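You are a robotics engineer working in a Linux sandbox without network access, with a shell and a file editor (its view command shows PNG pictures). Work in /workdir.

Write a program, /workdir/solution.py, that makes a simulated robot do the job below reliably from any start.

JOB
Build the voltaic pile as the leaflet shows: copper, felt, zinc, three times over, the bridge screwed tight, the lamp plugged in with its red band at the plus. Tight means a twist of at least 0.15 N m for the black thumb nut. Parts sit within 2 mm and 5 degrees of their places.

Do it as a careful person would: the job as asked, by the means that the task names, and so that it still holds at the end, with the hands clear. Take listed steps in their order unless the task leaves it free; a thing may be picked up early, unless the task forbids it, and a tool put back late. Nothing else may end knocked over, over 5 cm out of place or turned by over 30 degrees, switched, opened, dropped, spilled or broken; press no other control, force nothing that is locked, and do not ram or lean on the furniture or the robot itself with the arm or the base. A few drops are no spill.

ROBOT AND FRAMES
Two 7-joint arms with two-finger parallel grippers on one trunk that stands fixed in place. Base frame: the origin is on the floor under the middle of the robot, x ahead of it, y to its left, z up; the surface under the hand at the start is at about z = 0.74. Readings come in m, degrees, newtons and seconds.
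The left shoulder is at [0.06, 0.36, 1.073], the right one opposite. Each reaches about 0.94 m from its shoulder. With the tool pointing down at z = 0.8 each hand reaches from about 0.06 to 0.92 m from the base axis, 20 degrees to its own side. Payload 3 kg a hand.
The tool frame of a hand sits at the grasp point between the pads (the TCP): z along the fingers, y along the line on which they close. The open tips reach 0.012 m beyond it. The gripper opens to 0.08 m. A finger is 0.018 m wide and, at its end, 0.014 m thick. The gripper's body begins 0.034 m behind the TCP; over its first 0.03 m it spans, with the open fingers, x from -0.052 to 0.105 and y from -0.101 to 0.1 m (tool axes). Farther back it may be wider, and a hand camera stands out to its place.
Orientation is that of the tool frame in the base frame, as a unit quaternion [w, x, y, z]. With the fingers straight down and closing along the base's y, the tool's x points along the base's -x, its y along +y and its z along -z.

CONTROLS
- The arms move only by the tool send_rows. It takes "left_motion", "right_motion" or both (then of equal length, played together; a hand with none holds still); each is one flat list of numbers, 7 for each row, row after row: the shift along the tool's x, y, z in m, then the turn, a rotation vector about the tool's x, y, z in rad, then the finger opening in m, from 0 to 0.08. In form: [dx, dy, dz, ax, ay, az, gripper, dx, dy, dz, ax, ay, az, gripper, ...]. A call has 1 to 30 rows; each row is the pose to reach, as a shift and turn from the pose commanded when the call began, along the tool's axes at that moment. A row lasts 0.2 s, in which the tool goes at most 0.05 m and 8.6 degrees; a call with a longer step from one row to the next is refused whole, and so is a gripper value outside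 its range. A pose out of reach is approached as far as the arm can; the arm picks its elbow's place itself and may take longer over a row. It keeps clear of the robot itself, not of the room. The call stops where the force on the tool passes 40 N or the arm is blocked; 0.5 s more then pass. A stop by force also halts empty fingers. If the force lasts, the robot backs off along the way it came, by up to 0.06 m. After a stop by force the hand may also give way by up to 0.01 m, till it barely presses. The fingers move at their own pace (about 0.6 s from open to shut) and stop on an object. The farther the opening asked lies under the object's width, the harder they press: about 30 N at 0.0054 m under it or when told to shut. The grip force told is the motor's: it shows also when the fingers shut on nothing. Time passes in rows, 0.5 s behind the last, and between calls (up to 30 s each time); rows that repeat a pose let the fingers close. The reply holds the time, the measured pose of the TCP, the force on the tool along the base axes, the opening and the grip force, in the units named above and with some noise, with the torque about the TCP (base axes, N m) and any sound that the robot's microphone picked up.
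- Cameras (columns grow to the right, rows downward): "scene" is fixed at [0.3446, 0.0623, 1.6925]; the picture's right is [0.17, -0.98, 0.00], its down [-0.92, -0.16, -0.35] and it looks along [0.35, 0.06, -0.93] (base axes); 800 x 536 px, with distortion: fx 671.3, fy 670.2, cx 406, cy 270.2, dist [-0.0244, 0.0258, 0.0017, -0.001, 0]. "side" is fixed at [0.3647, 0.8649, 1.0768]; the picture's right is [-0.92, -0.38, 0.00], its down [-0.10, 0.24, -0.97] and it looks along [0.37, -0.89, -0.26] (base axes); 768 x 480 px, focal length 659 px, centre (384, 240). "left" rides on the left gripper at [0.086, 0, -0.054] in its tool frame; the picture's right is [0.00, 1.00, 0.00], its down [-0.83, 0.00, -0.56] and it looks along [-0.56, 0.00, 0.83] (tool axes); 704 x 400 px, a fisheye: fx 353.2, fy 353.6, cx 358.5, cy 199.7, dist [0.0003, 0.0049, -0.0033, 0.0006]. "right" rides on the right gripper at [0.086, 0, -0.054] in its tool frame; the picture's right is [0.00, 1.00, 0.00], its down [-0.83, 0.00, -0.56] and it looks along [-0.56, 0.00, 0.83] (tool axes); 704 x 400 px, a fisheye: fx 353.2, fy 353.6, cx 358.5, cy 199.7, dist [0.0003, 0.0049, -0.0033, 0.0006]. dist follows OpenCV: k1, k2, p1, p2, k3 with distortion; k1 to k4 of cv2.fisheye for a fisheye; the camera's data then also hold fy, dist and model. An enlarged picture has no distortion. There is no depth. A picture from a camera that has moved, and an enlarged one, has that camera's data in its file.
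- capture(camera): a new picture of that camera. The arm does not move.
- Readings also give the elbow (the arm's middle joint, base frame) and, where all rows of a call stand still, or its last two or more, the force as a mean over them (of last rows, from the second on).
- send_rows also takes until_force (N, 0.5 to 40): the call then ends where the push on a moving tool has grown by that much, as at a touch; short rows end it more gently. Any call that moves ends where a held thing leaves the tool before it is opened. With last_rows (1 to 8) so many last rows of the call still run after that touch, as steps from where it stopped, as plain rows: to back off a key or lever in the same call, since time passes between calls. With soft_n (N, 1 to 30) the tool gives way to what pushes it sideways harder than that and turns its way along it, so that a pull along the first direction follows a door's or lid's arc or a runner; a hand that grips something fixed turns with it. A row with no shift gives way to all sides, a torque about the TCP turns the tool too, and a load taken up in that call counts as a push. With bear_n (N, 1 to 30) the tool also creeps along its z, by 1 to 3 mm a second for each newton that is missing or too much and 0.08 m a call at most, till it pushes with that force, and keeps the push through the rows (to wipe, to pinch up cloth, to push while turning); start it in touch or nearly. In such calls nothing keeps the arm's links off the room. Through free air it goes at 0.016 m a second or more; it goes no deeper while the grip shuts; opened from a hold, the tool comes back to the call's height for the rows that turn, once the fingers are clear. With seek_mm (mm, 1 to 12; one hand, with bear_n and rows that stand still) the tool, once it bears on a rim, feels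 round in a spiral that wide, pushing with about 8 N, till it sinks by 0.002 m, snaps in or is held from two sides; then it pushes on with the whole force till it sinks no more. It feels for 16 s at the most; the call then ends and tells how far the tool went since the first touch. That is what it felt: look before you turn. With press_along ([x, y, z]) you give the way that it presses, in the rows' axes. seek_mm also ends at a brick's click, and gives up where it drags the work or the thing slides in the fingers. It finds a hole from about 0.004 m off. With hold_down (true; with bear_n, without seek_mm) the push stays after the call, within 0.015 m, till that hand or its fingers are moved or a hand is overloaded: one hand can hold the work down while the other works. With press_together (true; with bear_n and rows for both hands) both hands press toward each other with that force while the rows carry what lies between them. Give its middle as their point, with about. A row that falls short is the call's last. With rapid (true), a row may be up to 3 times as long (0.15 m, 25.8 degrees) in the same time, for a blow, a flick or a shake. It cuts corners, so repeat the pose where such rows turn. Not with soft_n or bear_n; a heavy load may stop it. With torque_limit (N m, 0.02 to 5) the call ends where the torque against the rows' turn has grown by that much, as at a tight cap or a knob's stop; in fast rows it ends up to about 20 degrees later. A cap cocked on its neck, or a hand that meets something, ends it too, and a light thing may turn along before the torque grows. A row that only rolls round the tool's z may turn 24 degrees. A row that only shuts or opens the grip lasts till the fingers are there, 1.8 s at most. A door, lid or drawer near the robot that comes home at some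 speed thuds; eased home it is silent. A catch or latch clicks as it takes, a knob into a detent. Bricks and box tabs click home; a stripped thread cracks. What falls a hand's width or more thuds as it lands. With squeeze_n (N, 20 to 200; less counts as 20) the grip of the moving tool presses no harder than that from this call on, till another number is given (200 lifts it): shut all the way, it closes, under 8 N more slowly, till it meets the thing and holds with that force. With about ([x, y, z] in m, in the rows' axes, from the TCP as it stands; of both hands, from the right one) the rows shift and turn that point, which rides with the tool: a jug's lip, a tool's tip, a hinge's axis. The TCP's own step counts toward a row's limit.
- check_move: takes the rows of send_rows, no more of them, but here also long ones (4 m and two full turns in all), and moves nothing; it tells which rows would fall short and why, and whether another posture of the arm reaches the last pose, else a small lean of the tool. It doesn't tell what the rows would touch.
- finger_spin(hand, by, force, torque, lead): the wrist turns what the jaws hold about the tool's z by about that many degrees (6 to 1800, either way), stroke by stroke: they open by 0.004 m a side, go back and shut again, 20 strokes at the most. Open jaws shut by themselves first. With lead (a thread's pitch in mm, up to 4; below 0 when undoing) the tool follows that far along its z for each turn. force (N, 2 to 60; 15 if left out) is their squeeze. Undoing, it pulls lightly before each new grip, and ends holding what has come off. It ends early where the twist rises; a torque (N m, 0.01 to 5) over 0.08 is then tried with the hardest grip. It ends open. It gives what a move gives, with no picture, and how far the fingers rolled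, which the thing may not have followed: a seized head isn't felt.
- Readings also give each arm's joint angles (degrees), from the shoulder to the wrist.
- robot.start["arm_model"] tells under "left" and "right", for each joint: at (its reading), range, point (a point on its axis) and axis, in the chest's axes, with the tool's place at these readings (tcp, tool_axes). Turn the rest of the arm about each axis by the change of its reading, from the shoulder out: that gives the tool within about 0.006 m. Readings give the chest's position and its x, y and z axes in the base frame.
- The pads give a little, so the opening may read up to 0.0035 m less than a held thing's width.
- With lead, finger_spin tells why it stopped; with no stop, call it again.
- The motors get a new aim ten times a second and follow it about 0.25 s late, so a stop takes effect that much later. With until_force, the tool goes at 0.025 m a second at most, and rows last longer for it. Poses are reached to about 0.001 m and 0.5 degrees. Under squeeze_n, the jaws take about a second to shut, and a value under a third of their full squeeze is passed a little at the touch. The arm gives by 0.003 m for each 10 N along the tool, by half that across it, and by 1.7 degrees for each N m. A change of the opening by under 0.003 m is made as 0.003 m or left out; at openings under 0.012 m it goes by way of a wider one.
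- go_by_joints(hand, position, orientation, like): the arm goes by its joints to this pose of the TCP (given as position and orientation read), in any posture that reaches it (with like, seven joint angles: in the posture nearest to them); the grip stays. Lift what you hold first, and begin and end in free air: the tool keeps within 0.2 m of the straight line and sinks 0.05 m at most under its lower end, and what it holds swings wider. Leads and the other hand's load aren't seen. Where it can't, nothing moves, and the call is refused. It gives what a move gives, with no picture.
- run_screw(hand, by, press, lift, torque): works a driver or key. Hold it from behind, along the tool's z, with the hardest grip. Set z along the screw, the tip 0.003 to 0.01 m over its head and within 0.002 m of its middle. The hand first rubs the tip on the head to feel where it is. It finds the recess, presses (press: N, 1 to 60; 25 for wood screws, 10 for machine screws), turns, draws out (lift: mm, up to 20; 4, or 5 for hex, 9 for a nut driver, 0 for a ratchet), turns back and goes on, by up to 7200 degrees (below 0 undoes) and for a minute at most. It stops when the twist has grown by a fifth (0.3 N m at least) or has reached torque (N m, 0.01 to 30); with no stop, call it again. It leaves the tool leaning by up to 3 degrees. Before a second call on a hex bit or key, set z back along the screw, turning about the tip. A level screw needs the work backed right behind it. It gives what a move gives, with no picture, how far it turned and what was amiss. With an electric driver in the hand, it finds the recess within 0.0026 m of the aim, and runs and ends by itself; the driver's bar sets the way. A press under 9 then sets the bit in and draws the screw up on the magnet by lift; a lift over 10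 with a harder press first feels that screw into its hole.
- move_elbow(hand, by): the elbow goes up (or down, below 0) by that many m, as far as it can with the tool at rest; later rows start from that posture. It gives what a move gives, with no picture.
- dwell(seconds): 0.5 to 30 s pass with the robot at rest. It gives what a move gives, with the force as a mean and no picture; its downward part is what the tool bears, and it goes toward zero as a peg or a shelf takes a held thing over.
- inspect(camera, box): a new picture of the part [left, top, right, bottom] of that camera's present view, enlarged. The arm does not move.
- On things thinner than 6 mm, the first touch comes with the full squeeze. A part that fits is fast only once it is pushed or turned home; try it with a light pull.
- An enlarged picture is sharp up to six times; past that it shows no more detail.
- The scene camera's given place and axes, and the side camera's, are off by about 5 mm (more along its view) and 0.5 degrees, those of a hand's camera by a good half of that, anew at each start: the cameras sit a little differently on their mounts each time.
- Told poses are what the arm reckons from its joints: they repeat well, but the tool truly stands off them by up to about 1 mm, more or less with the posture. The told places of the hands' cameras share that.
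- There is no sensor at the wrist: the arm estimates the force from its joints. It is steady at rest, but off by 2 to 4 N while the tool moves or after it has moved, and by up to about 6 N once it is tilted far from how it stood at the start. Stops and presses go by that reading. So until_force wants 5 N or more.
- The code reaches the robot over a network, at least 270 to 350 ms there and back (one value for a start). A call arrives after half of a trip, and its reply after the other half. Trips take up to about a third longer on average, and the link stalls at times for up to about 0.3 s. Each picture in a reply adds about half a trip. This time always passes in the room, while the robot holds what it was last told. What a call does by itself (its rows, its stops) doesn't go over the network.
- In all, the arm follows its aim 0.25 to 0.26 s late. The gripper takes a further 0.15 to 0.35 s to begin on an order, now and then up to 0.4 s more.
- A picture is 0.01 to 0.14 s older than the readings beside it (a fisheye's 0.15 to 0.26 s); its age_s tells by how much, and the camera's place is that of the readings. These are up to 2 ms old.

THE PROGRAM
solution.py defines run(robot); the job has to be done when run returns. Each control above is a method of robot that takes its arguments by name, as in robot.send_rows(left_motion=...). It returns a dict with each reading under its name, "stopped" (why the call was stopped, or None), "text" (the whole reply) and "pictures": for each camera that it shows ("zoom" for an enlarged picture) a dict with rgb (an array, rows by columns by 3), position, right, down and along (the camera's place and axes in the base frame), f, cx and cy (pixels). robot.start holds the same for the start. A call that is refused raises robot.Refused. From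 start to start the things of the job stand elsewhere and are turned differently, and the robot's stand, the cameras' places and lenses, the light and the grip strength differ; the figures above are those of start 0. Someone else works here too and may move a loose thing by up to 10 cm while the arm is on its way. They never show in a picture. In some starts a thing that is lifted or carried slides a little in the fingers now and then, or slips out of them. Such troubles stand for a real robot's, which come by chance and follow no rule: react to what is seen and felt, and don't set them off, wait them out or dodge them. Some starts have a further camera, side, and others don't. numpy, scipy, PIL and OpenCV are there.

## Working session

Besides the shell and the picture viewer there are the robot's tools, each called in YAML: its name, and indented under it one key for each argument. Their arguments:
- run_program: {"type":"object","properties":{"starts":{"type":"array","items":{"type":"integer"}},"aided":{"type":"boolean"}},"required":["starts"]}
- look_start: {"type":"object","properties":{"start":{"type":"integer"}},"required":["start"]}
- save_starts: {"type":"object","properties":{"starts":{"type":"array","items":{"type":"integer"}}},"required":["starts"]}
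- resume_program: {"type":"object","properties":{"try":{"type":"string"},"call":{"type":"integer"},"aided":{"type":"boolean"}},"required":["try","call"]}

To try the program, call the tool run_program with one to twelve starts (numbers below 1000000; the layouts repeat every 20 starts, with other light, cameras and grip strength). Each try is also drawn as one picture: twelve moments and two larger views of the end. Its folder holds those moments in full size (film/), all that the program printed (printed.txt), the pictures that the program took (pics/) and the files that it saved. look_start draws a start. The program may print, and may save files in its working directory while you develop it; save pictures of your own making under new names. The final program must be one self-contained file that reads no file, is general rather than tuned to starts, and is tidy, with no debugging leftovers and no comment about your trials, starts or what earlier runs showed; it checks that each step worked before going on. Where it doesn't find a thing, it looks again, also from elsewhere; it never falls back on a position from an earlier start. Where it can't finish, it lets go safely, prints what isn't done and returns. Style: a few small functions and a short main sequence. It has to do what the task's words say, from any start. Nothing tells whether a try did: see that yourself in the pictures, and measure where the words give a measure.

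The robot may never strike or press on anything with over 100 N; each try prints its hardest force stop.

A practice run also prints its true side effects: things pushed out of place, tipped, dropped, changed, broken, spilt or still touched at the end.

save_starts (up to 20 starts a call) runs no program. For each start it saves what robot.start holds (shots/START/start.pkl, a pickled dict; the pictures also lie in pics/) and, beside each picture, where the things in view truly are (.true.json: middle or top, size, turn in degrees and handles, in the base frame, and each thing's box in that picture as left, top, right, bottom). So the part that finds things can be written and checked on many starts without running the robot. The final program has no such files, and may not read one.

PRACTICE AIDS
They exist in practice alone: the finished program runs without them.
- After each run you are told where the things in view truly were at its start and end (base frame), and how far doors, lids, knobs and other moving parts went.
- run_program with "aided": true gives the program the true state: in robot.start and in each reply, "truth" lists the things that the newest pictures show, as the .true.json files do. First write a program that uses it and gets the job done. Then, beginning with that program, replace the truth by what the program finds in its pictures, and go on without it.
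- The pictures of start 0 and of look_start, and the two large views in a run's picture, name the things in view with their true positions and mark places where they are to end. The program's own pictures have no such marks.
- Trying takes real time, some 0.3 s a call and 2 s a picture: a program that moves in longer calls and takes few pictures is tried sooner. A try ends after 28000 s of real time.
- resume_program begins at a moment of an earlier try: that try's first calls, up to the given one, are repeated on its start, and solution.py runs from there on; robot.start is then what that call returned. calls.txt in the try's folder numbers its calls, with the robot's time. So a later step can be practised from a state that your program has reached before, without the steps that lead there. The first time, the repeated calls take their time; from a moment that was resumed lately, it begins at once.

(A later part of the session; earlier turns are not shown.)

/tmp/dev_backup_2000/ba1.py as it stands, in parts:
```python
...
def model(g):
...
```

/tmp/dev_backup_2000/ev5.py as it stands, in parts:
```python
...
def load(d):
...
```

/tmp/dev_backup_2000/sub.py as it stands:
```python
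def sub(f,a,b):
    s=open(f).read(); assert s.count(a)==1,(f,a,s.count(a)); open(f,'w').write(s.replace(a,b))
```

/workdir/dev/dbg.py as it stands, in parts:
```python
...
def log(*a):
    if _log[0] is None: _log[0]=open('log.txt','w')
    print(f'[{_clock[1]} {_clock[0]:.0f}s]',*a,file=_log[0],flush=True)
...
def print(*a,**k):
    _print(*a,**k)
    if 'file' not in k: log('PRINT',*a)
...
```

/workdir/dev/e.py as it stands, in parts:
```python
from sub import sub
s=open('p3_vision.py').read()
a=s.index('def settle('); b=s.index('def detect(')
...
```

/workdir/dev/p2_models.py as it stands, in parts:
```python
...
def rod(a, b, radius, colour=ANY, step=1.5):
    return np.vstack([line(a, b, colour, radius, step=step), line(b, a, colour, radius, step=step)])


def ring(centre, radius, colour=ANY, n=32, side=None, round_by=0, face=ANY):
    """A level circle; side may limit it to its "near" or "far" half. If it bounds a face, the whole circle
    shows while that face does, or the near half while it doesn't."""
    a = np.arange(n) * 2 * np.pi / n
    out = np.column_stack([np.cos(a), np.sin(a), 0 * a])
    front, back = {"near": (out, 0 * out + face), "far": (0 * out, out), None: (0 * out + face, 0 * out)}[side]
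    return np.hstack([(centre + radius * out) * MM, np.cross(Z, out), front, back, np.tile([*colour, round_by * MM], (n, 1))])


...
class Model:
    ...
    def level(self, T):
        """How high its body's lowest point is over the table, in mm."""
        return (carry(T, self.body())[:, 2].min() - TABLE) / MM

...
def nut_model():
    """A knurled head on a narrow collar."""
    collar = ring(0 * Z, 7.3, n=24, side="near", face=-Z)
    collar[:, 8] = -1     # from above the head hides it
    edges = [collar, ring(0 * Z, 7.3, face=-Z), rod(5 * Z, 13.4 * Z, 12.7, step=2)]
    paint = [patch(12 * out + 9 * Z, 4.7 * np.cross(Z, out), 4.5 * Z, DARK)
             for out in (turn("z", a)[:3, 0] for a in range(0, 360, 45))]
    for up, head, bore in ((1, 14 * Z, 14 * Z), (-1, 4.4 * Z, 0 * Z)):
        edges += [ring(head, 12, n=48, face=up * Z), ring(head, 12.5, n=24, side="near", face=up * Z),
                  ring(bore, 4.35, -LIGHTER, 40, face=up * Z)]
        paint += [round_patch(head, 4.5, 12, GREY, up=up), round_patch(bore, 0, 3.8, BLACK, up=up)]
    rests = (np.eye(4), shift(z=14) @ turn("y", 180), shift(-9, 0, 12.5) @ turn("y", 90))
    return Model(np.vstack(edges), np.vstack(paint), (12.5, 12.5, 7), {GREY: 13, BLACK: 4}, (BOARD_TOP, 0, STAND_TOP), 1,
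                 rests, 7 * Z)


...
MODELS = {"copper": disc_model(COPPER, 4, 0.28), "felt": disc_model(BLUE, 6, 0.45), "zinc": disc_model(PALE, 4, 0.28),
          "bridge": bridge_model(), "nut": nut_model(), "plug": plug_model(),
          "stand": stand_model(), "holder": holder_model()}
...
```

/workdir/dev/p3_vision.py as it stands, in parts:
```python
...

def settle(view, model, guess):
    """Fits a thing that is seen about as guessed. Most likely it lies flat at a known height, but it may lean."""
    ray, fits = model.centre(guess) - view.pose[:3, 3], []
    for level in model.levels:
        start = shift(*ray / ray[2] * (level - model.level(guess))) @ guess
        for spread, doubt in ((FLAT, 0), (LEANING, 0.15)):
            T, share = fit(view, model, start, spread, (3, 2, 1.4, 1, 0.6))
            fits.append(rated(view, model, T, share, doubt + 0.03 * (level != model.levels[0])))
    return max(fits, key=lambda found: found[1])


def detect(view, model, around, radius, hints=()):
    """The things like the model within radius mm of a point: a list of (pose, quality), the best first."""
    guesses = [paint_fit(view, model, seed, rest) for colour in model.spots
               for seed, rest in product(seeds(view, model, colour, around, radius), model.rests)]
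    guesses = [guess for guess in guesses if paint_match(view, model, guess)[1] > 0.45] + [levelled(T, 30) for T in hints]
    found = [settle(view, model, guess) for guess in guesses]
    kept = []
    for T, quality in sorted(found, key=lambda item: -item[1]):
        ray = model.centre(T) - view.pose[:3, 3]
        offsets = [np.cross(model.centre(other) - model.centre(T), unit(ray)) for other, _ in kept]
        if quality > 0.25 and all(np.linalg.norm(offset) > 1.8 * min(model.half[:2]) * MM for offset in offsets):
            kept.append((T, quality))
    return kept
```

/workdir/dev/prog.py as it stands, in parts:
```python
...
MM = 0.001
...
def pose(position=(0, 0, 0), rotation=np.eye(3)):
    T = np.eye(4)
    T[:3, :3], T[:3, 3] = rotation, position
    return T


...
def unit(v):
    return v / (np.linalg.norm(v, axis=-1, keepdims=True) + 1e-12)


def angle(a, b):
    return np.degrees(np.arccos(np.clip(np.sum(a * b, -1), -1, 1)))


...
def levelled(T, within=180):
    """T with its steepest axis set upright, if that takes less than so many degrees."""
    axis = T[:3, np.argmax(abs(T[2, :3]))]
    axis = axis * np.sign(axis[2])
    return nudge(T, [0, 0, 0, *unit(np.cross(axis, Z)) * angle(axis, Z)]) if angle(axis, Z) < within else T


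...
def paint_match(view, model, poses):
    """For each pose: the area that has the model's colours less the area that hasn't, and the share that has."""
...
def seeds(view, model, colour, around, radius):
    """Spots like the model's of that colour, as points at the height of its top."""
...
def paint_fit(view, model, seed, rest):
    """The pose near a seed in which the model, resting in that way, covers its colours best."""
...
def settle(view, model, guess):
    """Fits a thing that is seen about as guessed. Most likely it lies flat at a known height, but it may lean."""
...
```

```bash
cd /workdir/dev; python3 - <<'E'
from sub import sub
sub('p2_models.py','''    return np.hstack([(centre + radius * out) * MM, np.cross(Z, out), front, back, np.tile([*colour, round_by * MM], (n, 1))])''','''    tangent = np.cross(face if face.any() else Z, out)
    return np.hstack([(centre + radius * out) * MM, tangent, front, back, np.tile([*colour, round_by * MM], (n, 1))])''')
E
./mk.sh dbg.py; head -c 300 ../runs/039_start19/calls.txt; ls ../runs/039_start19/pics | head -5
cat > e9.py <<'E'
from ev5 import *
import ev5
from tools import overlay
M=P.MODELS['nut']
def load2(d,off):
    # a resumed run: its log counts calls from the resume
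    L=open(d+'/log.txt').read()
    if not os.path.exists(d+'/calls0.txt'):
        os.rename(d+'/calls.txt',d+'/calls0.txt'); ls=[l.split() for l in open(d+'/calls0.txt')]
        open(d+'/calls.txt','w').write(''.join(f'{int(l[0])-off} {" ".join(l[1:])}\n' for l in ls if l[0].isdigit() and int(l[0])>off))
    return load(d)
def byrest(v,c,tag):
    out=[]
    for rest in M.rests:
        fs=[P.settle(v,M,P.paint_fit(v,M,s,rest)) for col in M.spots for s in P.seeds(v,M,col,c,25)]
        if fs: T,q=max(fs,key=lambda f:f[1]); out.append('t%3.0f l%4.1f q%.2f p%.2f'%(P.angle(T[:3,2],P.Z),M.level(T),q,P.paint_match(v,M,T)[1]))
    print(tag,'slant %2.0f'%P.angle(P.unit(c-v.pose[:3,3]),-P.Z),' | '.join(out))
if __name__=='__main__':
    L,ps,view=load2('../runs/039_start19',315)
    for n in (55,59,66,70,77,91,104,110,142,171): byrest(view(n),np.array([.561,0,.747]),f'flipped {n}')
    for n,c in ((183,(.548,-.04,.752)),(184,(.548,-.04,.752)),(187,(.548,-.04,.752)),(202,(.409,-.182,.752)),(204,(.409,-.182,.752))): byrest(view(n),np.array(c),f'side {n}')
    for n,c in ((223,(.41,.241,.747)),(235,(.443,.215,.747)),(236,(.443,.215,.747)),(242,(.443,.215,.747))): byrest(view(n),np.array(c),f'upright {n}')
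    for run in ('038_start17','038_start0','038_start1','034_start11','034_start14'):
        L,ps,view=load('../runs/'+run)
        for n,xyz in re.findall(r'\[(\d+) \d+s\]\s+fit (?:scan|pick_up) nut \[(.*?)\] .* q0\.[5-9]',L)[:3]: byrest(view(int(n)),np.array(xyz.split(),float)/1e3+[0,0,.007],f'upright {run} {n}')
E
OMP_NUM_THREADS=1 python3 e9.py
```

```text
built
1 3.1 s send_rows
2 6.0 s send_rows
3 6.4 s capture
4 9.3 s send_rows
5 9.7 s capture
6 10.6 s inspect
7 13.6 s send_rows
8 13.9 s inspect
9 17.5 s send_rows
10 17.9 s inspect
11 22.1 s send_rows
12 22.6 s inspect
13 25.1 s send_rows
14 27.2 s send_rows
15 27.6 s inspect
16 30.0 s send_rows
17 32.2 367_left.json
367_left.png
369_left.json
369_left.png
370_zoom.json
flipped 55 slant 36 t  0 l 0.0 q0.34 p0.75 | t180 l 0.1 q0.70 p0.85 | t 90 l 0.0 q0.17 p0.78
flipped 59 slant 55 t  0 l 8.1 q0.14 p0.51 | t180 l 0.1 q0.56 p0.73 | t 90 l 8.0 q0.14 p0.61
flipped 66 slant  6 t  0 l 0.0 q0.74 p0.97 | t180 l 0.0 q0.80 p0.98 | t 90 l-0.0 q0.30 p0.88
flipped 70 slant 36 t  0 l 0.0 q0.35 p0.77 | t180 l 0.1 q0.70 p0.86 | t 90 l20.0 q0.15 p0.55
flipped 77 slant  2 t  3 l 3.5 q0.62 p0.96 | t180 l 0.0 q0.78 p0.98 | t 90 l-0.0 q0.38 p1.00
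flipped 91 slant  2 t  3 l 3.8 q0.65 p0.97 | t180 l 0.0 q0.71 p0.98 | t 90 l-0.0 q0.36 p0.90
flipped 104 slant 35 t  0 l 0.0 q0.38 p0.80 | t180 l 0.1 q0.66 p0.88 | t 90 l 8.0 q0.28 p0.68
flipped 110 slant  3 t  0 l-0.0 q0.71 p0.92 | t180 l 0.0 q0.69 p0.95 | t 90 l 8.0 q0.29 p0.74
flipped 142 slant  3 t  2 l 3.9 q0.57 p0.95 | t180 l 0.0 q0.69 p0.99 | t 90 l-0.0 q0.16 p1.00
flipped 171 slant 54 t  0 l 0.0 q0.31 p0.73 | t180 l 0.1 q0.60 p0.74 | t 90 l 8.0 q0.25 p0.58
side 183 slant  9 t  0 l 8.0 q0.15 p0.45 | t180 l 8.0 q0.14 p0.45 | t 90 l 0.0 q0.47 p0.91
side 184 slant  9 t  0 l 8.0 q0.15 p0.50 | t180 l 8.0 q0.11 p0.51 | t 90 l 0.0 q0.67 p0.91
side 187 slant  9 t  0 l 8.0 q0.09 p0.49 | t180 l 8.0 q0.13 p0.53 | t 90 l 0.0 q0.64 p0.92
side 202 slant  3 t  0 l 8.0 q0.08 p0.45 | t180 l 8.0 q0.08 p0.49 | t 89 l 4.7 q0.56 p0.98
side 204 slant  2 t  0 l 8.0 q0.05 p0.44 | t180 l 8.0 q0.09 p0.53 | t 89 l 4.5 q0.69 p0.99
upright 223 slant 35 t  0 l 0.0 q0.68 p0.85 | t180 l 8.0 q0.28 p0.77 | t 90 l 0.0 q0.14 p0.73
upright 235 slant  6 t  0 l 8.0 q0.71 p0.93 | t180 l-0.0 q0.62 p0.98 | t 90 l 8.0 q0.20 p0.91
upright 236 slant  6 t  0 l 0.0 q0.85 p0.98 | t180 l 0.0 q0.49 p0.98 | t 90 l 8.0 q0.23 p0.80
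upright 242 slant 35 t  0 l 0.0 q0.70 p0.86 | t180 l 8.0 q0.29 p0.80 | t 90 l-0.0 q0.18 p0.75
upright 038_start17 41 slant 16 t  0 l 8.0 q0.79 p0.91 | t163 l 5.0 q0.56 p0.99 | t 90 l 8.0 q0.16 p0.67
upright 038_start17 42 slant 20 t  0 l 8.0 q0.79 p0.91 | t180 l20.0 q0.32 p0.85 | t 90 l 8.0 q0.25 p0.86
upright 038_start17 306 slant 36 t  0 l 8.0 q0.78 p0.88 | t180 l 8.0 q0.28 p0.74 | t 90 l20.0 q0.21 p0.67
upright 038_start0 38 slant 30 t  0 l 8.0 q0.73 p0.82 | t180 l 8.0 q0.31 p0.75 | t 90 l 8.0 q0.14 p0.82
upright 038_start0 39 slant 28 t  0 l 8.0 q0.77 p0.85 | t180 l 8.1 q0.27 p0.86 | t 90 l 8.0 q0.15 p0.71
upright 038_start0 275 slant 35 t  0 l 8.0 q0.75 p0.85 | t180 l 8.0 q0.28 p0.73 | t 90 l 8.0 q0.21 p0.67
upright 038_start1 39 slant 28 t  0 l 8.0 q0.77 p0.86 | t180 l 8.0 q0.29 p0.75 | t 90 l 8.0 q0.15 p0.61
upright 038_start1 42 slant 32 t  0 l 8.0 q0.70 p0.82 | t180 l 8.0 q0.31 p0.74 | t 90 l-0.0 q0.23 p0.67
upright 038_start1 294 slant 15 t  0 l 8.0 q0.80 p0.94 | t163 l 6.9 q0.50 p0.98 | t 90 l20.0 q0.16 p0.83
upright 034_start11 39 slant  7 t  0 l 8.0 q0.86 p0.95 | t180 l 8.0 q0.53 p0.95 | t 90 l 8.0 q0.13 p0.82
upright 034_start11 40 slant 18 t  0 l 8.0 q0.80 p0.90 | t162 l 4.9 q0.41 p0.95 | t 90 l 8.0 q0.29 p0.76
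upright 034_start11 261 slant 36 t  0 l 8.0 q0.71 p0.87 | t180 l 8.0 q0.26 p0.76 | t 90 l 8.0 q0.14 p0.73
upright 034_start14 59 slant 16 t  0 l20.0 q0.76 p0.90 | t162 l11.5 q0.50 p0.98 | t 90 l 8.0 q0.15 p0.77
upright 034_start14 60 slant 23 t  0 l20.0 q0.78 p0.86 | t155 l 2.1 q0.35 p0.99 | t 90 l 8.0 q0.15 p0.74
upright 034_start14 306 slant 35 t  0 l14.1 q0.59 p0.86 | t180 l20.0 q0.28 p0.81 | t 90 l 0.0 q0.27 p0.86
```

```bash
cd /workdir/dev; python3 - <<'E'
from sub import sub
sub('p2_models.py','rod(5 * Z, 13.4 * Z, 12.7, step=2)','rod(5 * Z, 13.4 * Z, 12.9, step=2)')
sub('p2_models.py','ring(head, 12.5, n=24, side="near", face=up * Z)','ring(head, 12.7, n=24, side="near", face=up * Z)')
sub('p3_vision.py','''    guesses = [guess for guess in guesses if paint_match(view, model, guess)[1] > 0.45] + [levelled(T, 30) for T in hints]
    found = [settle(view, model, guess) for guess in guesses]
''','''    found = [settle(view, model, guess, 0.04 * len(hints)) for guess in guesses if paint_match(view, model, guess)[1] > 0.45]
    found += [settle(view, model, levelled(T, 30), 0) for T in hints]
''')
sub('p3_vision.py','def settle(view, model, guess):','def settle(view, model, guess, unlikely):')
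sub('p3_vision.py','doubt + 0.03 * (level != model.levels[0])','unlikely + doubt + 0.03 * (level != model.levels[0])')
sub('e9.py','P.paint_fit(v,M,s,rest))','P.paint_fit(v,M,s,rest),0)')
E
./mk.sh dbg.py; OMP_NUM_THREADS=1 python3 e9.py | grep -E "side|flipped (110|66)|start14"; sed -n '/step 13 /,$p' ../runs/039_start19/log.txt | grep -vE "travel<|lift_elbow|q0.00" | cut -c1-205 | head -24
```

```text
built
flipped 66 slant  6 t  0 l 0.0 q0.84 p0.98 | t180 l 0.0 q0.82 p0.98 | t 90 l 8.0 q0.26 p0.76
flipped 110 slant  3 t  0 l-0.0 q0.70 p0.92 | t180 l 0.0 q0.71 p0.95 | t 90 l 8.0 q0.28 p0.76
side 183 slant  9 t  0 l 8.0 q0.15 p0.45 | t180 l 8.0 q0.14 p0.46 | t 90 l-0.0 q0.47 p0.91
side 184 slant  9 t  0 l 8.0 q0.15 p0.51 | t180 l 8.0 q0.12 p0.51 | t 90 l 0.0 q0.69 p0.91
side 187 slant  9 t  0 l 8.0 q0.10 p0.47 | t180 l 8.0 q0.11 p0.51 | t 90 l 0.0 q0.67 p0.92
side 202 slant  3 t  0 l 8.0 q0.09 p0.45 | t180 l 8.0 q0.08 p0.50 | t 90 l 0.0 q0.56 p0.99
side 204 slant  2 t  0 l-0.0 q0.07 p0.52 | t180 l 8.0 q0.09 p0.53 | t 89 l 3.4 q0.62 p0.99
upright 034_start14 59 slant 16 t  6 l12.9 q0.72 p0.96 | t160 l12.3 q0.46 p0.98 | t 90 l 8.0 q0.16 p0.79
upright 034_start14 60 slant 23 t  0 l20.0 q0.73 p0.86 | t180 l20.0 q0.36 p0.89 | t 90 l 8.0 q0.15 p0.71
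upright 034_start14 306 slant 35 t  0 l13.9 q0.61 p0.86 | t180 l20.0 q0.29 p0.81 | t 90 l 0.0 q0.24 p0.85
[289 1720s] ==== step 13 plug
[295 1731s]   fit pick_up plug [ 495.1 -217.5  753. ] y153.1 t74.3 q0.72 p0.95 d [-0.1  0.1 -0.3 -0.4  0.6 -0. ]
[296 1737s] R close_on<pick_up [ 510.9 -228.   787.8] F [-1.3, -0.1, 1.9] o 44.5 0.0 {'until_force': 15}    E-344
[297 1739s] R close_on<pick_up [ 510.7 -227.4  767.3] F [-1.6, 0.6, 4.7] o 44.5 0.1 {'until_force': 8} stopped in row 7 (right hand): the force on the tool changed by as much as was asked; the commanded po
[298 1741s] R close_on<pick_up [ 510.1 -227.1  797.4] F [-2.0, 0.8, 1.8] o 44.5 0.0     E-345
[298 1741s] PRINT Step 13: the hand met something on its way to the plug.
[302 1747s]   fit scan plug [ 495.2 -217.8  753.2] y153.1 t74.2 q0.69 p0.94 d [  3.7   1.2 -17.2   1.8 -19.   -0.4]
[308 1763s]   fit pick_up plug [ 494.9 -216.7  752.9] y153.0 t74.2 q0.35 p0.64 d [-0.4  1.1 -0.3 -0.4  0.3 -0.1]
[309 1769s] R close_on<pick_up [ 508.4 -224.9  787.6] F [-1.9, 1.1, 0.8] o 44.1 0.0 {'until_force': 15}    E-362
[310 1772s] R close_on<pick_up [ 508.4 -225.4  762.6] F [-3.0, -0.3, 5.1] o 44.1 0.1 {'until_force': 8}    E-363
[311 1774s] R grip<close_on [ 508.6 -225.5  762.5] F [-2.6, -0.6, 5.1] o 35.3 28.7     E-363
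[312 1777s] R close_on<pick_up [ 508.1 -225.6  781.3] F [-1.7, -0.3, 1.6] o 35.3 29.0     E-363
[312 1777s] STOP plug holder [ 553.6 -197.4  786.7] y94.4 t139.8
[318 1788s]   fit check_load plug [ 554.3 -204.   816.7] y94.1 t0.3 q0.73 p0.91 d [ 0.4 -0.1 -0.2 -0.1  0.1  0.1]
[318 1788s]   fit check_load plug [ 554.4 -203.9  816.7] y94.0 t0.1 q0.73 p0.92 d [ 0.  0.  0. -0. -0.  0.]
[319 1788s]   fit check_holder holder [ 554.6 -203.7  764.4] y94.0 t0.0 q0.31 p0.00 d [ 0.5 -0.2 -0.6 -0.  -0.  -0.1]
[320 1792s] R approach<stand_in_holder [ 553.2 -197.4  810.8] F [-1.1, -1.3, 2.4] o 35.3 28.9 {'until_force': 12}    E-233
[321 1795s] R approach<stand_in_holder [ 553.1 -197.1  799.8] F [-1.5, -0.5, 1.8] o 35.3 28.9 {'until_force': 12}    E-230
[322 1798s] R thread<stand_in_holder [ 552.9 -197.2  785.5] F [-1.4, -1.4, 2.6] o 35.3 28.8 {'until_force': 10}    E-226
[323 1799s] R grip<let_go [ 552.9 -197.1  785.6] F [-1.4, -1.4, 2.7] o 45.6 0.0     E-226
[330 1815s]   fit pick_up plug [ 553.2 -201.9  765.5] y93.4 t0.0 q0.69 p0.91 d [-0.9  1.7  0.4 -0.   0.  -0.7]
[331 1822s] L close_on<pick_up [ 552.8 -202.7  812.7] F [-0.8, 0.8, 0.5] o 44.1 0.1 {'until_force': 15}    E156
[332 1825s] L close_on<pick_up [ 553.3 -201.8  786.5] F [-0.7, 0.3, 1.5] o 44.1 0.1 {'until_force': 8}    E153
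[333 1827s] L grip<close_on [ 553.3 -201.8  786.4] F [-0.8, 0.1, 1.5] o 35.3 29.2     E153
```

```bash
cd /workdir; ls; ls dev; wc -l dev/p*.py solution.py; ls runs | tail -20; cat dev/mk.sh
```

```text
dev
pics
runs
shots
solution.py
start0
v
ba1.pkl
ba1.py
ba2.py
ba3.py
bat.py
cal.pkl
dbg.py
drop.py
e.py
e1.py
e2.py
e3.py
e4.py
e5.py
e6.py
e7.py
e8.py
e9.py
ev1.py
ev10.py
ev2.py
ev3.py
ev4.py
ev5.py
ev6.py
ev7.py
ev8.py
ev9.py
fixR.pkl
lib0.py
mc.py
mk.sh
mkres.py
old
p1_geometry.py
p2_models.py
p3_vision.py
p4_arm.py
p5_bench.py
p6_job.py
plan.py
prog.py
px.py
res.py
show.py
sub.py
summ.py
t.py
t1.py
t2.py
t3.py
tools.py
vis0.py
w1.py
w2.py
x1.py
x2.py
x3.py
x5.py
x6.py
x7.py
x8.py
xlib.py
    94 dev/p1_geometry.py
   211 dev/p2_models.py
   197 dev/p3_vision.py
   226 dev/p4_arm.py
   299 dev/p5_bench.py
   277 dev/p6_job.py
    28 dev/plan.py
  1304 dev/prog.py
    18 dev/px.py
  1368 solution.py
  4022 total
034_start15
034_start8
035_start10
035_start13
035_start16
035_start17
036_start17
037_start0
037_start1
037_start17
037_start18
037_start19
037_start2
038_start0
038_start1
038_start10
038_start17
038_start18
038_start19
039_start19
#!/bin/bash
cd /workdir/dev; cat p[1-9]_*.py > prog.py
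if [ -n "$1" ]; then cat prog.py "$@" > ../solution.py; fi
cd ..; python3 -B -c "import solution" && python3 -m pyflakes solution.py 2>/dev/null | head; echo built
```

```bash
cd /workdir/dev; cat p1_geometry.py p2_models.py
```

```text
"""Builds the voltaic pile: nine discs, the bridge, two thumb nuts and the lamp plug.

Everything is found with the hand cameras, by fitting small models of the parts to the pictures.
Poses are 4 x 4 matrices in metres; the models are written in millimetres.
"""
import re
from collections import Counter
from contextlib import suppress
from dataclasses import dataclass, field, replace
from itertools import product

import cv2
import numpy as np
from scipy.ndimage import maximum_filter
from scipy.optimize import least_squares
from scipy.spatial.transform import Rotation

MM = 0.001
TABLE = 0.74
TWIST = 0.25       # N m for the nuts, well over the 0.15 asked for
X, Y, Z = np.eye(3)
inv = np.linalg.inv


class Mishap(Exception):
    """A step didn't go as planned."""


# ---------------------------------------------------------------- poses

def pose(position=(0, 0, 0), rotation=np.eye(3)):
    T = np.eye(4)
    T[:3, :3], T[:3, 3] = rotation, position
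    return T


def shift(x=0, y=0, z=0):
    """A shift in millimetres."""
    return pose(np.array([x, y, z]) * MM)


def turn(axis, degrees):
    return pose(rotation=Rotation.from_euler(axis, degrees, degrees=True).as_matrix())


def nudge(T, steps, axes=np.eye(3)):
    """T shifted (mm) and turned (degrees) about its own origin; steps holds six numbers or rows of six."""
    steps = np.asarray(steps, float)
    out = np.tile(T, steps.shape[:-1] + (1, 1))
    out[..., :3, 3] += steps[..., :3] @ axes.T * MM
    out[..., :3, :3] = Rotation.from_rotvec(steps[..., 3:] @ axes.T, degrees=True).as_matrix() @ T[:3, :3]
    return out


def difference(A, B):
    """The nudge that takes pose A to pose B."""
    return np.r_[(B[:3, 3] - A[:3, 3]) / MM, Rotation.from_matrix(B[:3, :3] @ A[:3, :3].T).as_rotvec(degrees=True)]


def carry(T, points):
    """Points moved by a pose, or by each of a stack of poses."""
    return points @ np.swapaxes(T[..., :3, :3], -1, -2) + T[..., None, :3, 3]


def unit(v):
    return v / (np.linalg.norm(v, axis=-1, keepdims=True) + 1e-12)


def angle(a, b):
    return np.degrees(np.arccos(np.clip(np.sum(a * b, -1), -1, 1)))


def gap(A, B):
    """How far two poses differ, in mm and in degrees."""
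    return np.linalg.norm(difference(A, B).reshape(2, 3), axis=1)


def apart(A, B):
    """The level distance between two poses, in mm."""
    return np.hypot(*(A[:2, 3] - B[:2, 3])) / MM


def heading(T):
    """The turn about the vertical, told by the pose's y axis."""
    return np.degrees(np.arctan2(-T[..., 0, 1], T[..., 1, 1]))


def levelled(T, within=180):
    """T with its steepest axis set upright, if that takes less than so many degrees."""
    axis = T[:3, np.argmax(abs(T[2, :3]))]
    axis = axis * np.sign(axis[2])
    return nudge(T, [0, 0, 0, *unit(np.cross(axis, Z)) * angle(axis, Z)]) if angle(axis, Z) < within else T


# ---------------------------------------------------------------- models of the things
# An edge row: point, tangent, a normal that must face the camera, one that must face away,
# the colour by which the inside differs (zero: any), and an outward offset for rounded edges.
# A paint row: point, normal, area and colour class.

ANY, LIGHTER, REDDER = np.zeros(3), np.ones(3) / 1.7, np.array([0.8, -0.4, -0.4])
GREY, DARK, BLACK, PALE, BLUE, COPPER, BRASS, RED = range(8)
FACES = (X, -X, Y, -Y, Z, -Z)

POST_X, STUD_X, SOCKET_X = -62, 12, 78   # along the stand, whose origin is the middle of its top
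PLATE_TOP, POST_TOP = 4.5, 59
ON_POST = 9.5                            # so far down the post a disc is safe to let go
STAND_TOP, BOARD_TOP, PEG_TOP, HOLDER_TOP = 20, 8, 16.5, 25.5   # over the table
PIN, PITCH, THREAD = 14, 1.25, 8.5       # the plug's pins' length; the nuts' pitch and way down


def line(a, b, colour=ANY, radius=0, front=ANY, back=ANY, step=1.5):
    a, b = np.array(a, float), np.array(b, float)
    n = max(2, int(np.linalg.norm(b - a) / step))
    points = a + (b - a) * (np.arange(n)[:, None] + 0.5) / n
    return np.hstack([points * MM, np.tile([*unit(b - a), *front, *back, *colour, radius * MM], (n, 1))])


def rod(a, b, radius, colour=ANY, step=1.5):
    return np.vstack([line(a, b, colour, radius, step=step), line(b, a, colour, radius, step=step)])


def ring(centre, radius, colour=ANY, n=32, side=None, round_by=0, face=ANY):
    """A level circle; side may limit it to its "near" or "far" half. If it bounds a face, the whole circle
    shows while that face does, or the near half while it doesn't."""
    a = np.arange(n) * 2 * np.pi / n
    out = np.column_stack([np.cos(a), np.sin(a), 0 * a])
    front, back = {"near": (out, 0 * out + face), "far": (0 * out, out), None: (0 * out + face, 0 * out)}[side]
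    tangent = np.cross(face if face.any() else Z, out)
    return np.hstack([(centre + radius * out) * MM, tangent, front, back, np.tile([*colour, round_by * MM], (n, 1))])


def rectangle(x, y, z, colour=ANY, step=2, far_side=False):
    corners = np.array([(-x, -y, z), (x, -y, z), (x, y, z), (-x, y, z), (-x, -y, z)])
    return np.vstack([line(a, b, colour, back=np.cross(unit(b - a), Z) * far_side, step=step)
                      for a, b in zip(corners, corners[1:])])


def outline(middle, half, corner):
    """The edges of a box with rounded corners, each one visible where it is part of the outline."""
    edges = []
    for front, back in product(FACES, FACES):
        if np.cross(front, back).any():
            centre = middle + (front + back) * np.subtract(half, corner)
            reach = np.cross(front, back) * np.subtract(half, 1.5)
            edges.append(line(centre - reach, centre + reach, ANY, corner, front, back))
    return np.vstack(edges)


def wire(corners, colour):
    points = np.array([(x, y, 0.6) for x, y in corners])
    return np.vstack([rod(a + 3 * unit(b - a), b - 3 * unit(b - a), 0.7, colour, 2.5)
                      for a, b in zip(points, points[1:])])


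def patch(centre, u, v, colour, step=4.0, weight=1):
    """A painted rectangle with the half sides u and v; it faces along u x v."""
    nu, nv = (max(1, round(2 * np.linalg.norm(side) / step)) for side in (u, v))
    normal = np.cross(u, v)
    return np.array([[*(centre + ((2 * i + 1) / nu - 1) * u + ((2 * j + 1) / nv - 1) * v) * MM, *unit(normal),
                      weight * 4 * np.linalg.norm(normal) / (nu * nv), colour]
                     for i in range(nu) for j in range(nv)])


def round_patch(centre, inner, outer, colour, weight=1, up=1):
    rows = patch(np.array(centre, float), outer * X, up * outer * Y, colour, outer / 5, weight)
    radius = np.linalg.norm(rows[:, :3] / MM - centre, axis=1)
    return rows[(radius > inner) & (radius < outer)]


def block(x, y, z=0):
    return np.array(list(product((-x, x), (-y, y), (0, z)))) * MM


def drum(radius, z=0):
    return np.array([(radius * np.cos(a), radius * np.sin(a), h) for a in np.arange(0, 6.2, 0.3) for h in (0, z)]) * MM


@dataclass
class Model:
    edges: np.ndarray
    paint: np.ndarray
    half: tuple                 # half the size of its body, mm
    spots: dict                 # the colour classes to look for, each with half the width of its spot
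    levels: tuple               # heights over the table at which it may rest, the likeliest first
    symmetry: int = 360         # it is the same after a turn by so many degrees
    rests: tuple = (np.eye(4),)
    middle: np.ndarray = field(default_factory=lambda: np.zeros(3))

    def centre(self, T):
        return T[:3, :3] @ self.middle * MM + T[:3, 3]

    def body(self):
        x, y, z = self.half
        return (drum(x, 2 * z) if self.symmetry == 1 else block(x, y, 2 * z)) + (self.middle - z * Z) * MM

    def level(self, T):
        """How high its body's lowest point is over the table, in mm."""
        return (carry(T, self.body())[:, 2].min() - TABLE) / MM

    def turnings(self, rest, step):
        """The turns about the vertical in which it looks different when it rests that way."""
        return range(0, self.symmetry if abs(rest[2, 2]) > 0.5 else 360, step)

    def turned_like(self, T, other):
        """Of the poses that look the same as T, the one that is nearest to the other."""
        return T @ turn("z", self.symmetry * round(heading(inv(T) @ other) / self.symmetry))

    def squashed(self, width):
        """A soft thing as it looks between jaws that are so far apart."""
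        edges = self.edges.copy()
        edges[:, 1] *= width / (2 * self.half[1])
        return replace(self, edges=edges)


def disc_model(colour, thickness, bulge):
    rim, foot = (thickness - 0.5) * Z, ring(0.5 * Z, 21.5, n=64, side="near", round_by=0.45)
    foot[:, 8] = -0.35     # from steeply above it merges with the rim
    edges = np.vstack([ring(rim, 21.5, n=64, side="far", round_by=bulge), foot, ring(thickness * Z, 4.53),
                       ring(thickness * Z, 21.5, n=16, side="near"), ring(rim, 22, n=16, side="near")])
    return Model(edges, round_patch(thickness * Z, 5, 22, colour), (22, 22, thickness / 2), {colour: 21},
                 (PEG_TOP, 0, BOARD_TOP, STAND_TOP), 1, middle=thickness / 2 * Z)


def nut_model():
    """A knurled head on a narrow collar."""
    collar = ring(0 * Z, 7.3, n=24, side="near", face=-Z)
    collar[:, 8] = -1     # from above the head hides it
    edges = [collar, ring(0 * Z, 7.3, face=-Z), rod(5 * Z, 13.4 * Z, 12.9, step=2)]
    paint = [patch(12 * out + 9 * Z, 4.7 * np.cross(Z, out), 4.5 * Z, DARK)
             for out in (turn("z", a)[:3, 0] for a in range(0, 360, 45))]
    for up, head, bore in ((1, 14 * Z, 14 * Z), (-1, 4.4 * Z, 0 * Z)):
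        edges += [ring(head, 12, n=48, face=up * Z), ring(head, 12.7, n=24, side="near", face=up * Z),
                  ring(bore, 4.35, -LIGHTER, 40, face=up * Z)]
        paint += [round_patch(head, 4.5, 12, GREY, up=up), round_patch(bore, 0, 3.8, BLACK, up=up)]
    rests = (np.eye(4), shift(z=14) @ turn("y", 180), shift(-9, 0, 12.5) @ turn("y", 90))
    return Model(np.vstack(edges), np.vstack(paint), (12.5, 12.5, 7), {GREY: 13, BLACK: 4}, (BOARD_TOP, 0, STAND_TOP), 1,
                 rests, 7 * Z)


def bridge_model():
    edges = np.vstack([outline(2 * Z, (51, 11, 2), 0.5), rectangle(50.8, 10.8, 3.8, step=4),
                       ring((-37, 0, 4), 4.7), ring((37, 0, 4), 4.7)])
    paint = patch(4 * Z, 51 * X, 11 * Y, BRASS)
    paint = paint[np.hypot(abs(paint[:, 0]) - 37 * MM, paint[:, 1]) > 5 * MM]
    return Model(edges, paint, (51, 11, 2), {BRASS: 25}, (PEG_TOP, 0, BOARD_TOP, STAND_TOP), 180, middle=2 * Z)


def plug_model():
    """The origin lies between the roots of the pins, z points to the lamp and y to the red band."""
    def banded(rows):
        return (rows[:, 1] > 10.9 * MM) & (rows[:, 2] > 8.3 * MM)

    half, middle = np.array([10.45, 18, 11]), 11 * Z
    body, band = outline(middle, half, 1.15), outline(middle, half, 0.4)
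    edges = [body[~banded(body)], band[banded(band)], rod(24.5 * Z, 29 * Z, 4, REDDER, 1),
             line((-9, 10.9, 22), (9, 10.9, 22), REDDER, front=Z), line((9, 18, 8.3), (-9, 18, 8.3), REDDER, front=Y)]
    for s in (1, -1):
        edges += [rod((0, 9.5 * s, -6), (0, 9.5 * s, -12), 2, step=0.7),
                  line(*[(10.45 * s, 10.9, 21), (10.45 * s, 10.9, 9.5)][::s], REDDER, front=s * X, step=1),
                  line(*[(10.45 * s, 11.5, 8.3), (10.45 * s, 17, 8.3)][::s], REDDER, front=s * X, step=1)]
    paint = np.vstack([patch(middle + face * half, np.roll(face, 1) * half, np.cross(face, np.roll(face, 1)) * half,
                             PALE, 4.5) for face in FACES])
    paint[banded(paint), 6:] = paint[banded(paint), 6:] * [2, 0] + [0, RED]
    lamp = [patch(28 * Z + 3 * out, 3 * np.cross(Z, out), 4 * Z, RED, weight=2) for out in FACES[:4]]
    lying = [shift(-11 * s, 0, 10.45) @ turn("y", 90 * s) for s in (1, -1)]
    lying += [shift(0, 11 * s, 18) @ turn("x", 90 * s) for s in (1, -1)]
    return Model(np.vstack(edges), np.vstack([paint, *lamp]), tuple(half), {RED: 6},
                 (0, BOARD_TOP, STAND_TOP, HOLDER_TOP), 360, (shift(z=HOLDER_TOP), *lying), middle)


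def stand_model():
    edges = [wire([(-61.1, 18.3), (-55.6, 45), (50, 45), (70.2, 15.7)], REDDER),
             wire([(21.9, -9), (40.1, -30), (60, -28), (70.4, -15.6)], LIGHTER),
             rectangle(109.65, 59.7, -2.5, -LIGHTER, 6, far_side=True),
             rod((POST_X, 0, 25), (POST_X, 0, 52), 4, step=2)]
    edges += [ring((SOCKET_X, y, 0), 3.17, LIGHTER, 16) for y in (-9.5, 9.5)]
    edges += [rod((77.65, 34.5, 0) + 3 * arm, (77.65, 34.5, 0) + 8 * arm, 2, REDDER) for arm in (X, Y, -X, -Y)]
    edges += [rod((x, -45.5, 0), (x, -51.5, 0), 0.85, LIGHTER) for x in (-36.4, -28.5, -16.7, -2.6, 4.8, 7.8, 14.4)]
    edges += [rod((a, y, 0), (b, y, 0), 0.7, LIGHTER) for a, b, y in (
        (-35, -31.5, -51.5), (-31.5, -25.5, -45), (9, 12.5, -51.5), (15.5, 19.5, -51.5), (15.5, 19.5, -45))]
    top = patch(0 * Z, 110 * X, 60 * Y, DARK, 10)
    paint = [top[np.hypot(top[:, 0] - POST_X * MM, top[:, 1]) > 18 * MM],
             patch(np.array([78, 34.5, 0]), 2 * X, 8 * Y, RED, weight=10),
             patch(np.array([78, 34.5, 0]), 8 * X, 2 * Y, RED, weight=10),
             round_patch((POST_X, 0, PLATE_TOP), 5, 17, BRASS, 2)]
    return Model(np.vstack(edges), np.vstack(paint), (110, 60, 10), {DARK: 70}, (0,), rests=(shift(z=STAND_TOP),),
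                 middle=-10 * Z)


def holder_model():
    """The wooden block that takes the plug's pins; the origin is the middle of its top."""
    edges = np.vstack([rectangle(14.9, 21.9, 0)] + [ring((0, y, 0), 3.27, -LIGHTER) for y in (-9.5, 9.5)])
    return Model(edges, None, (15, 22, 9), None, (BOARD_TOP,), 180, middle=-9 * Z)


MODELS = {"copper": disc_model(COPPER, 4, 0.28), "felt": disc_model(BLUE, 6, 0.45), "zinc": disc_model(PALE, 4, 0.28),
          "bridge": bridge_model(), "nut": nut_model(), "plug": plug_model(),
          "stand": stand_model(), "holder": holder_model()}


def solids(kind):
    """A part as sets of points that span its convex pieces."""
    return [MODELS[kind].body()] + [block(2, 11.5, -PIN), drum(4, 33)] * (kind == "plug")
```

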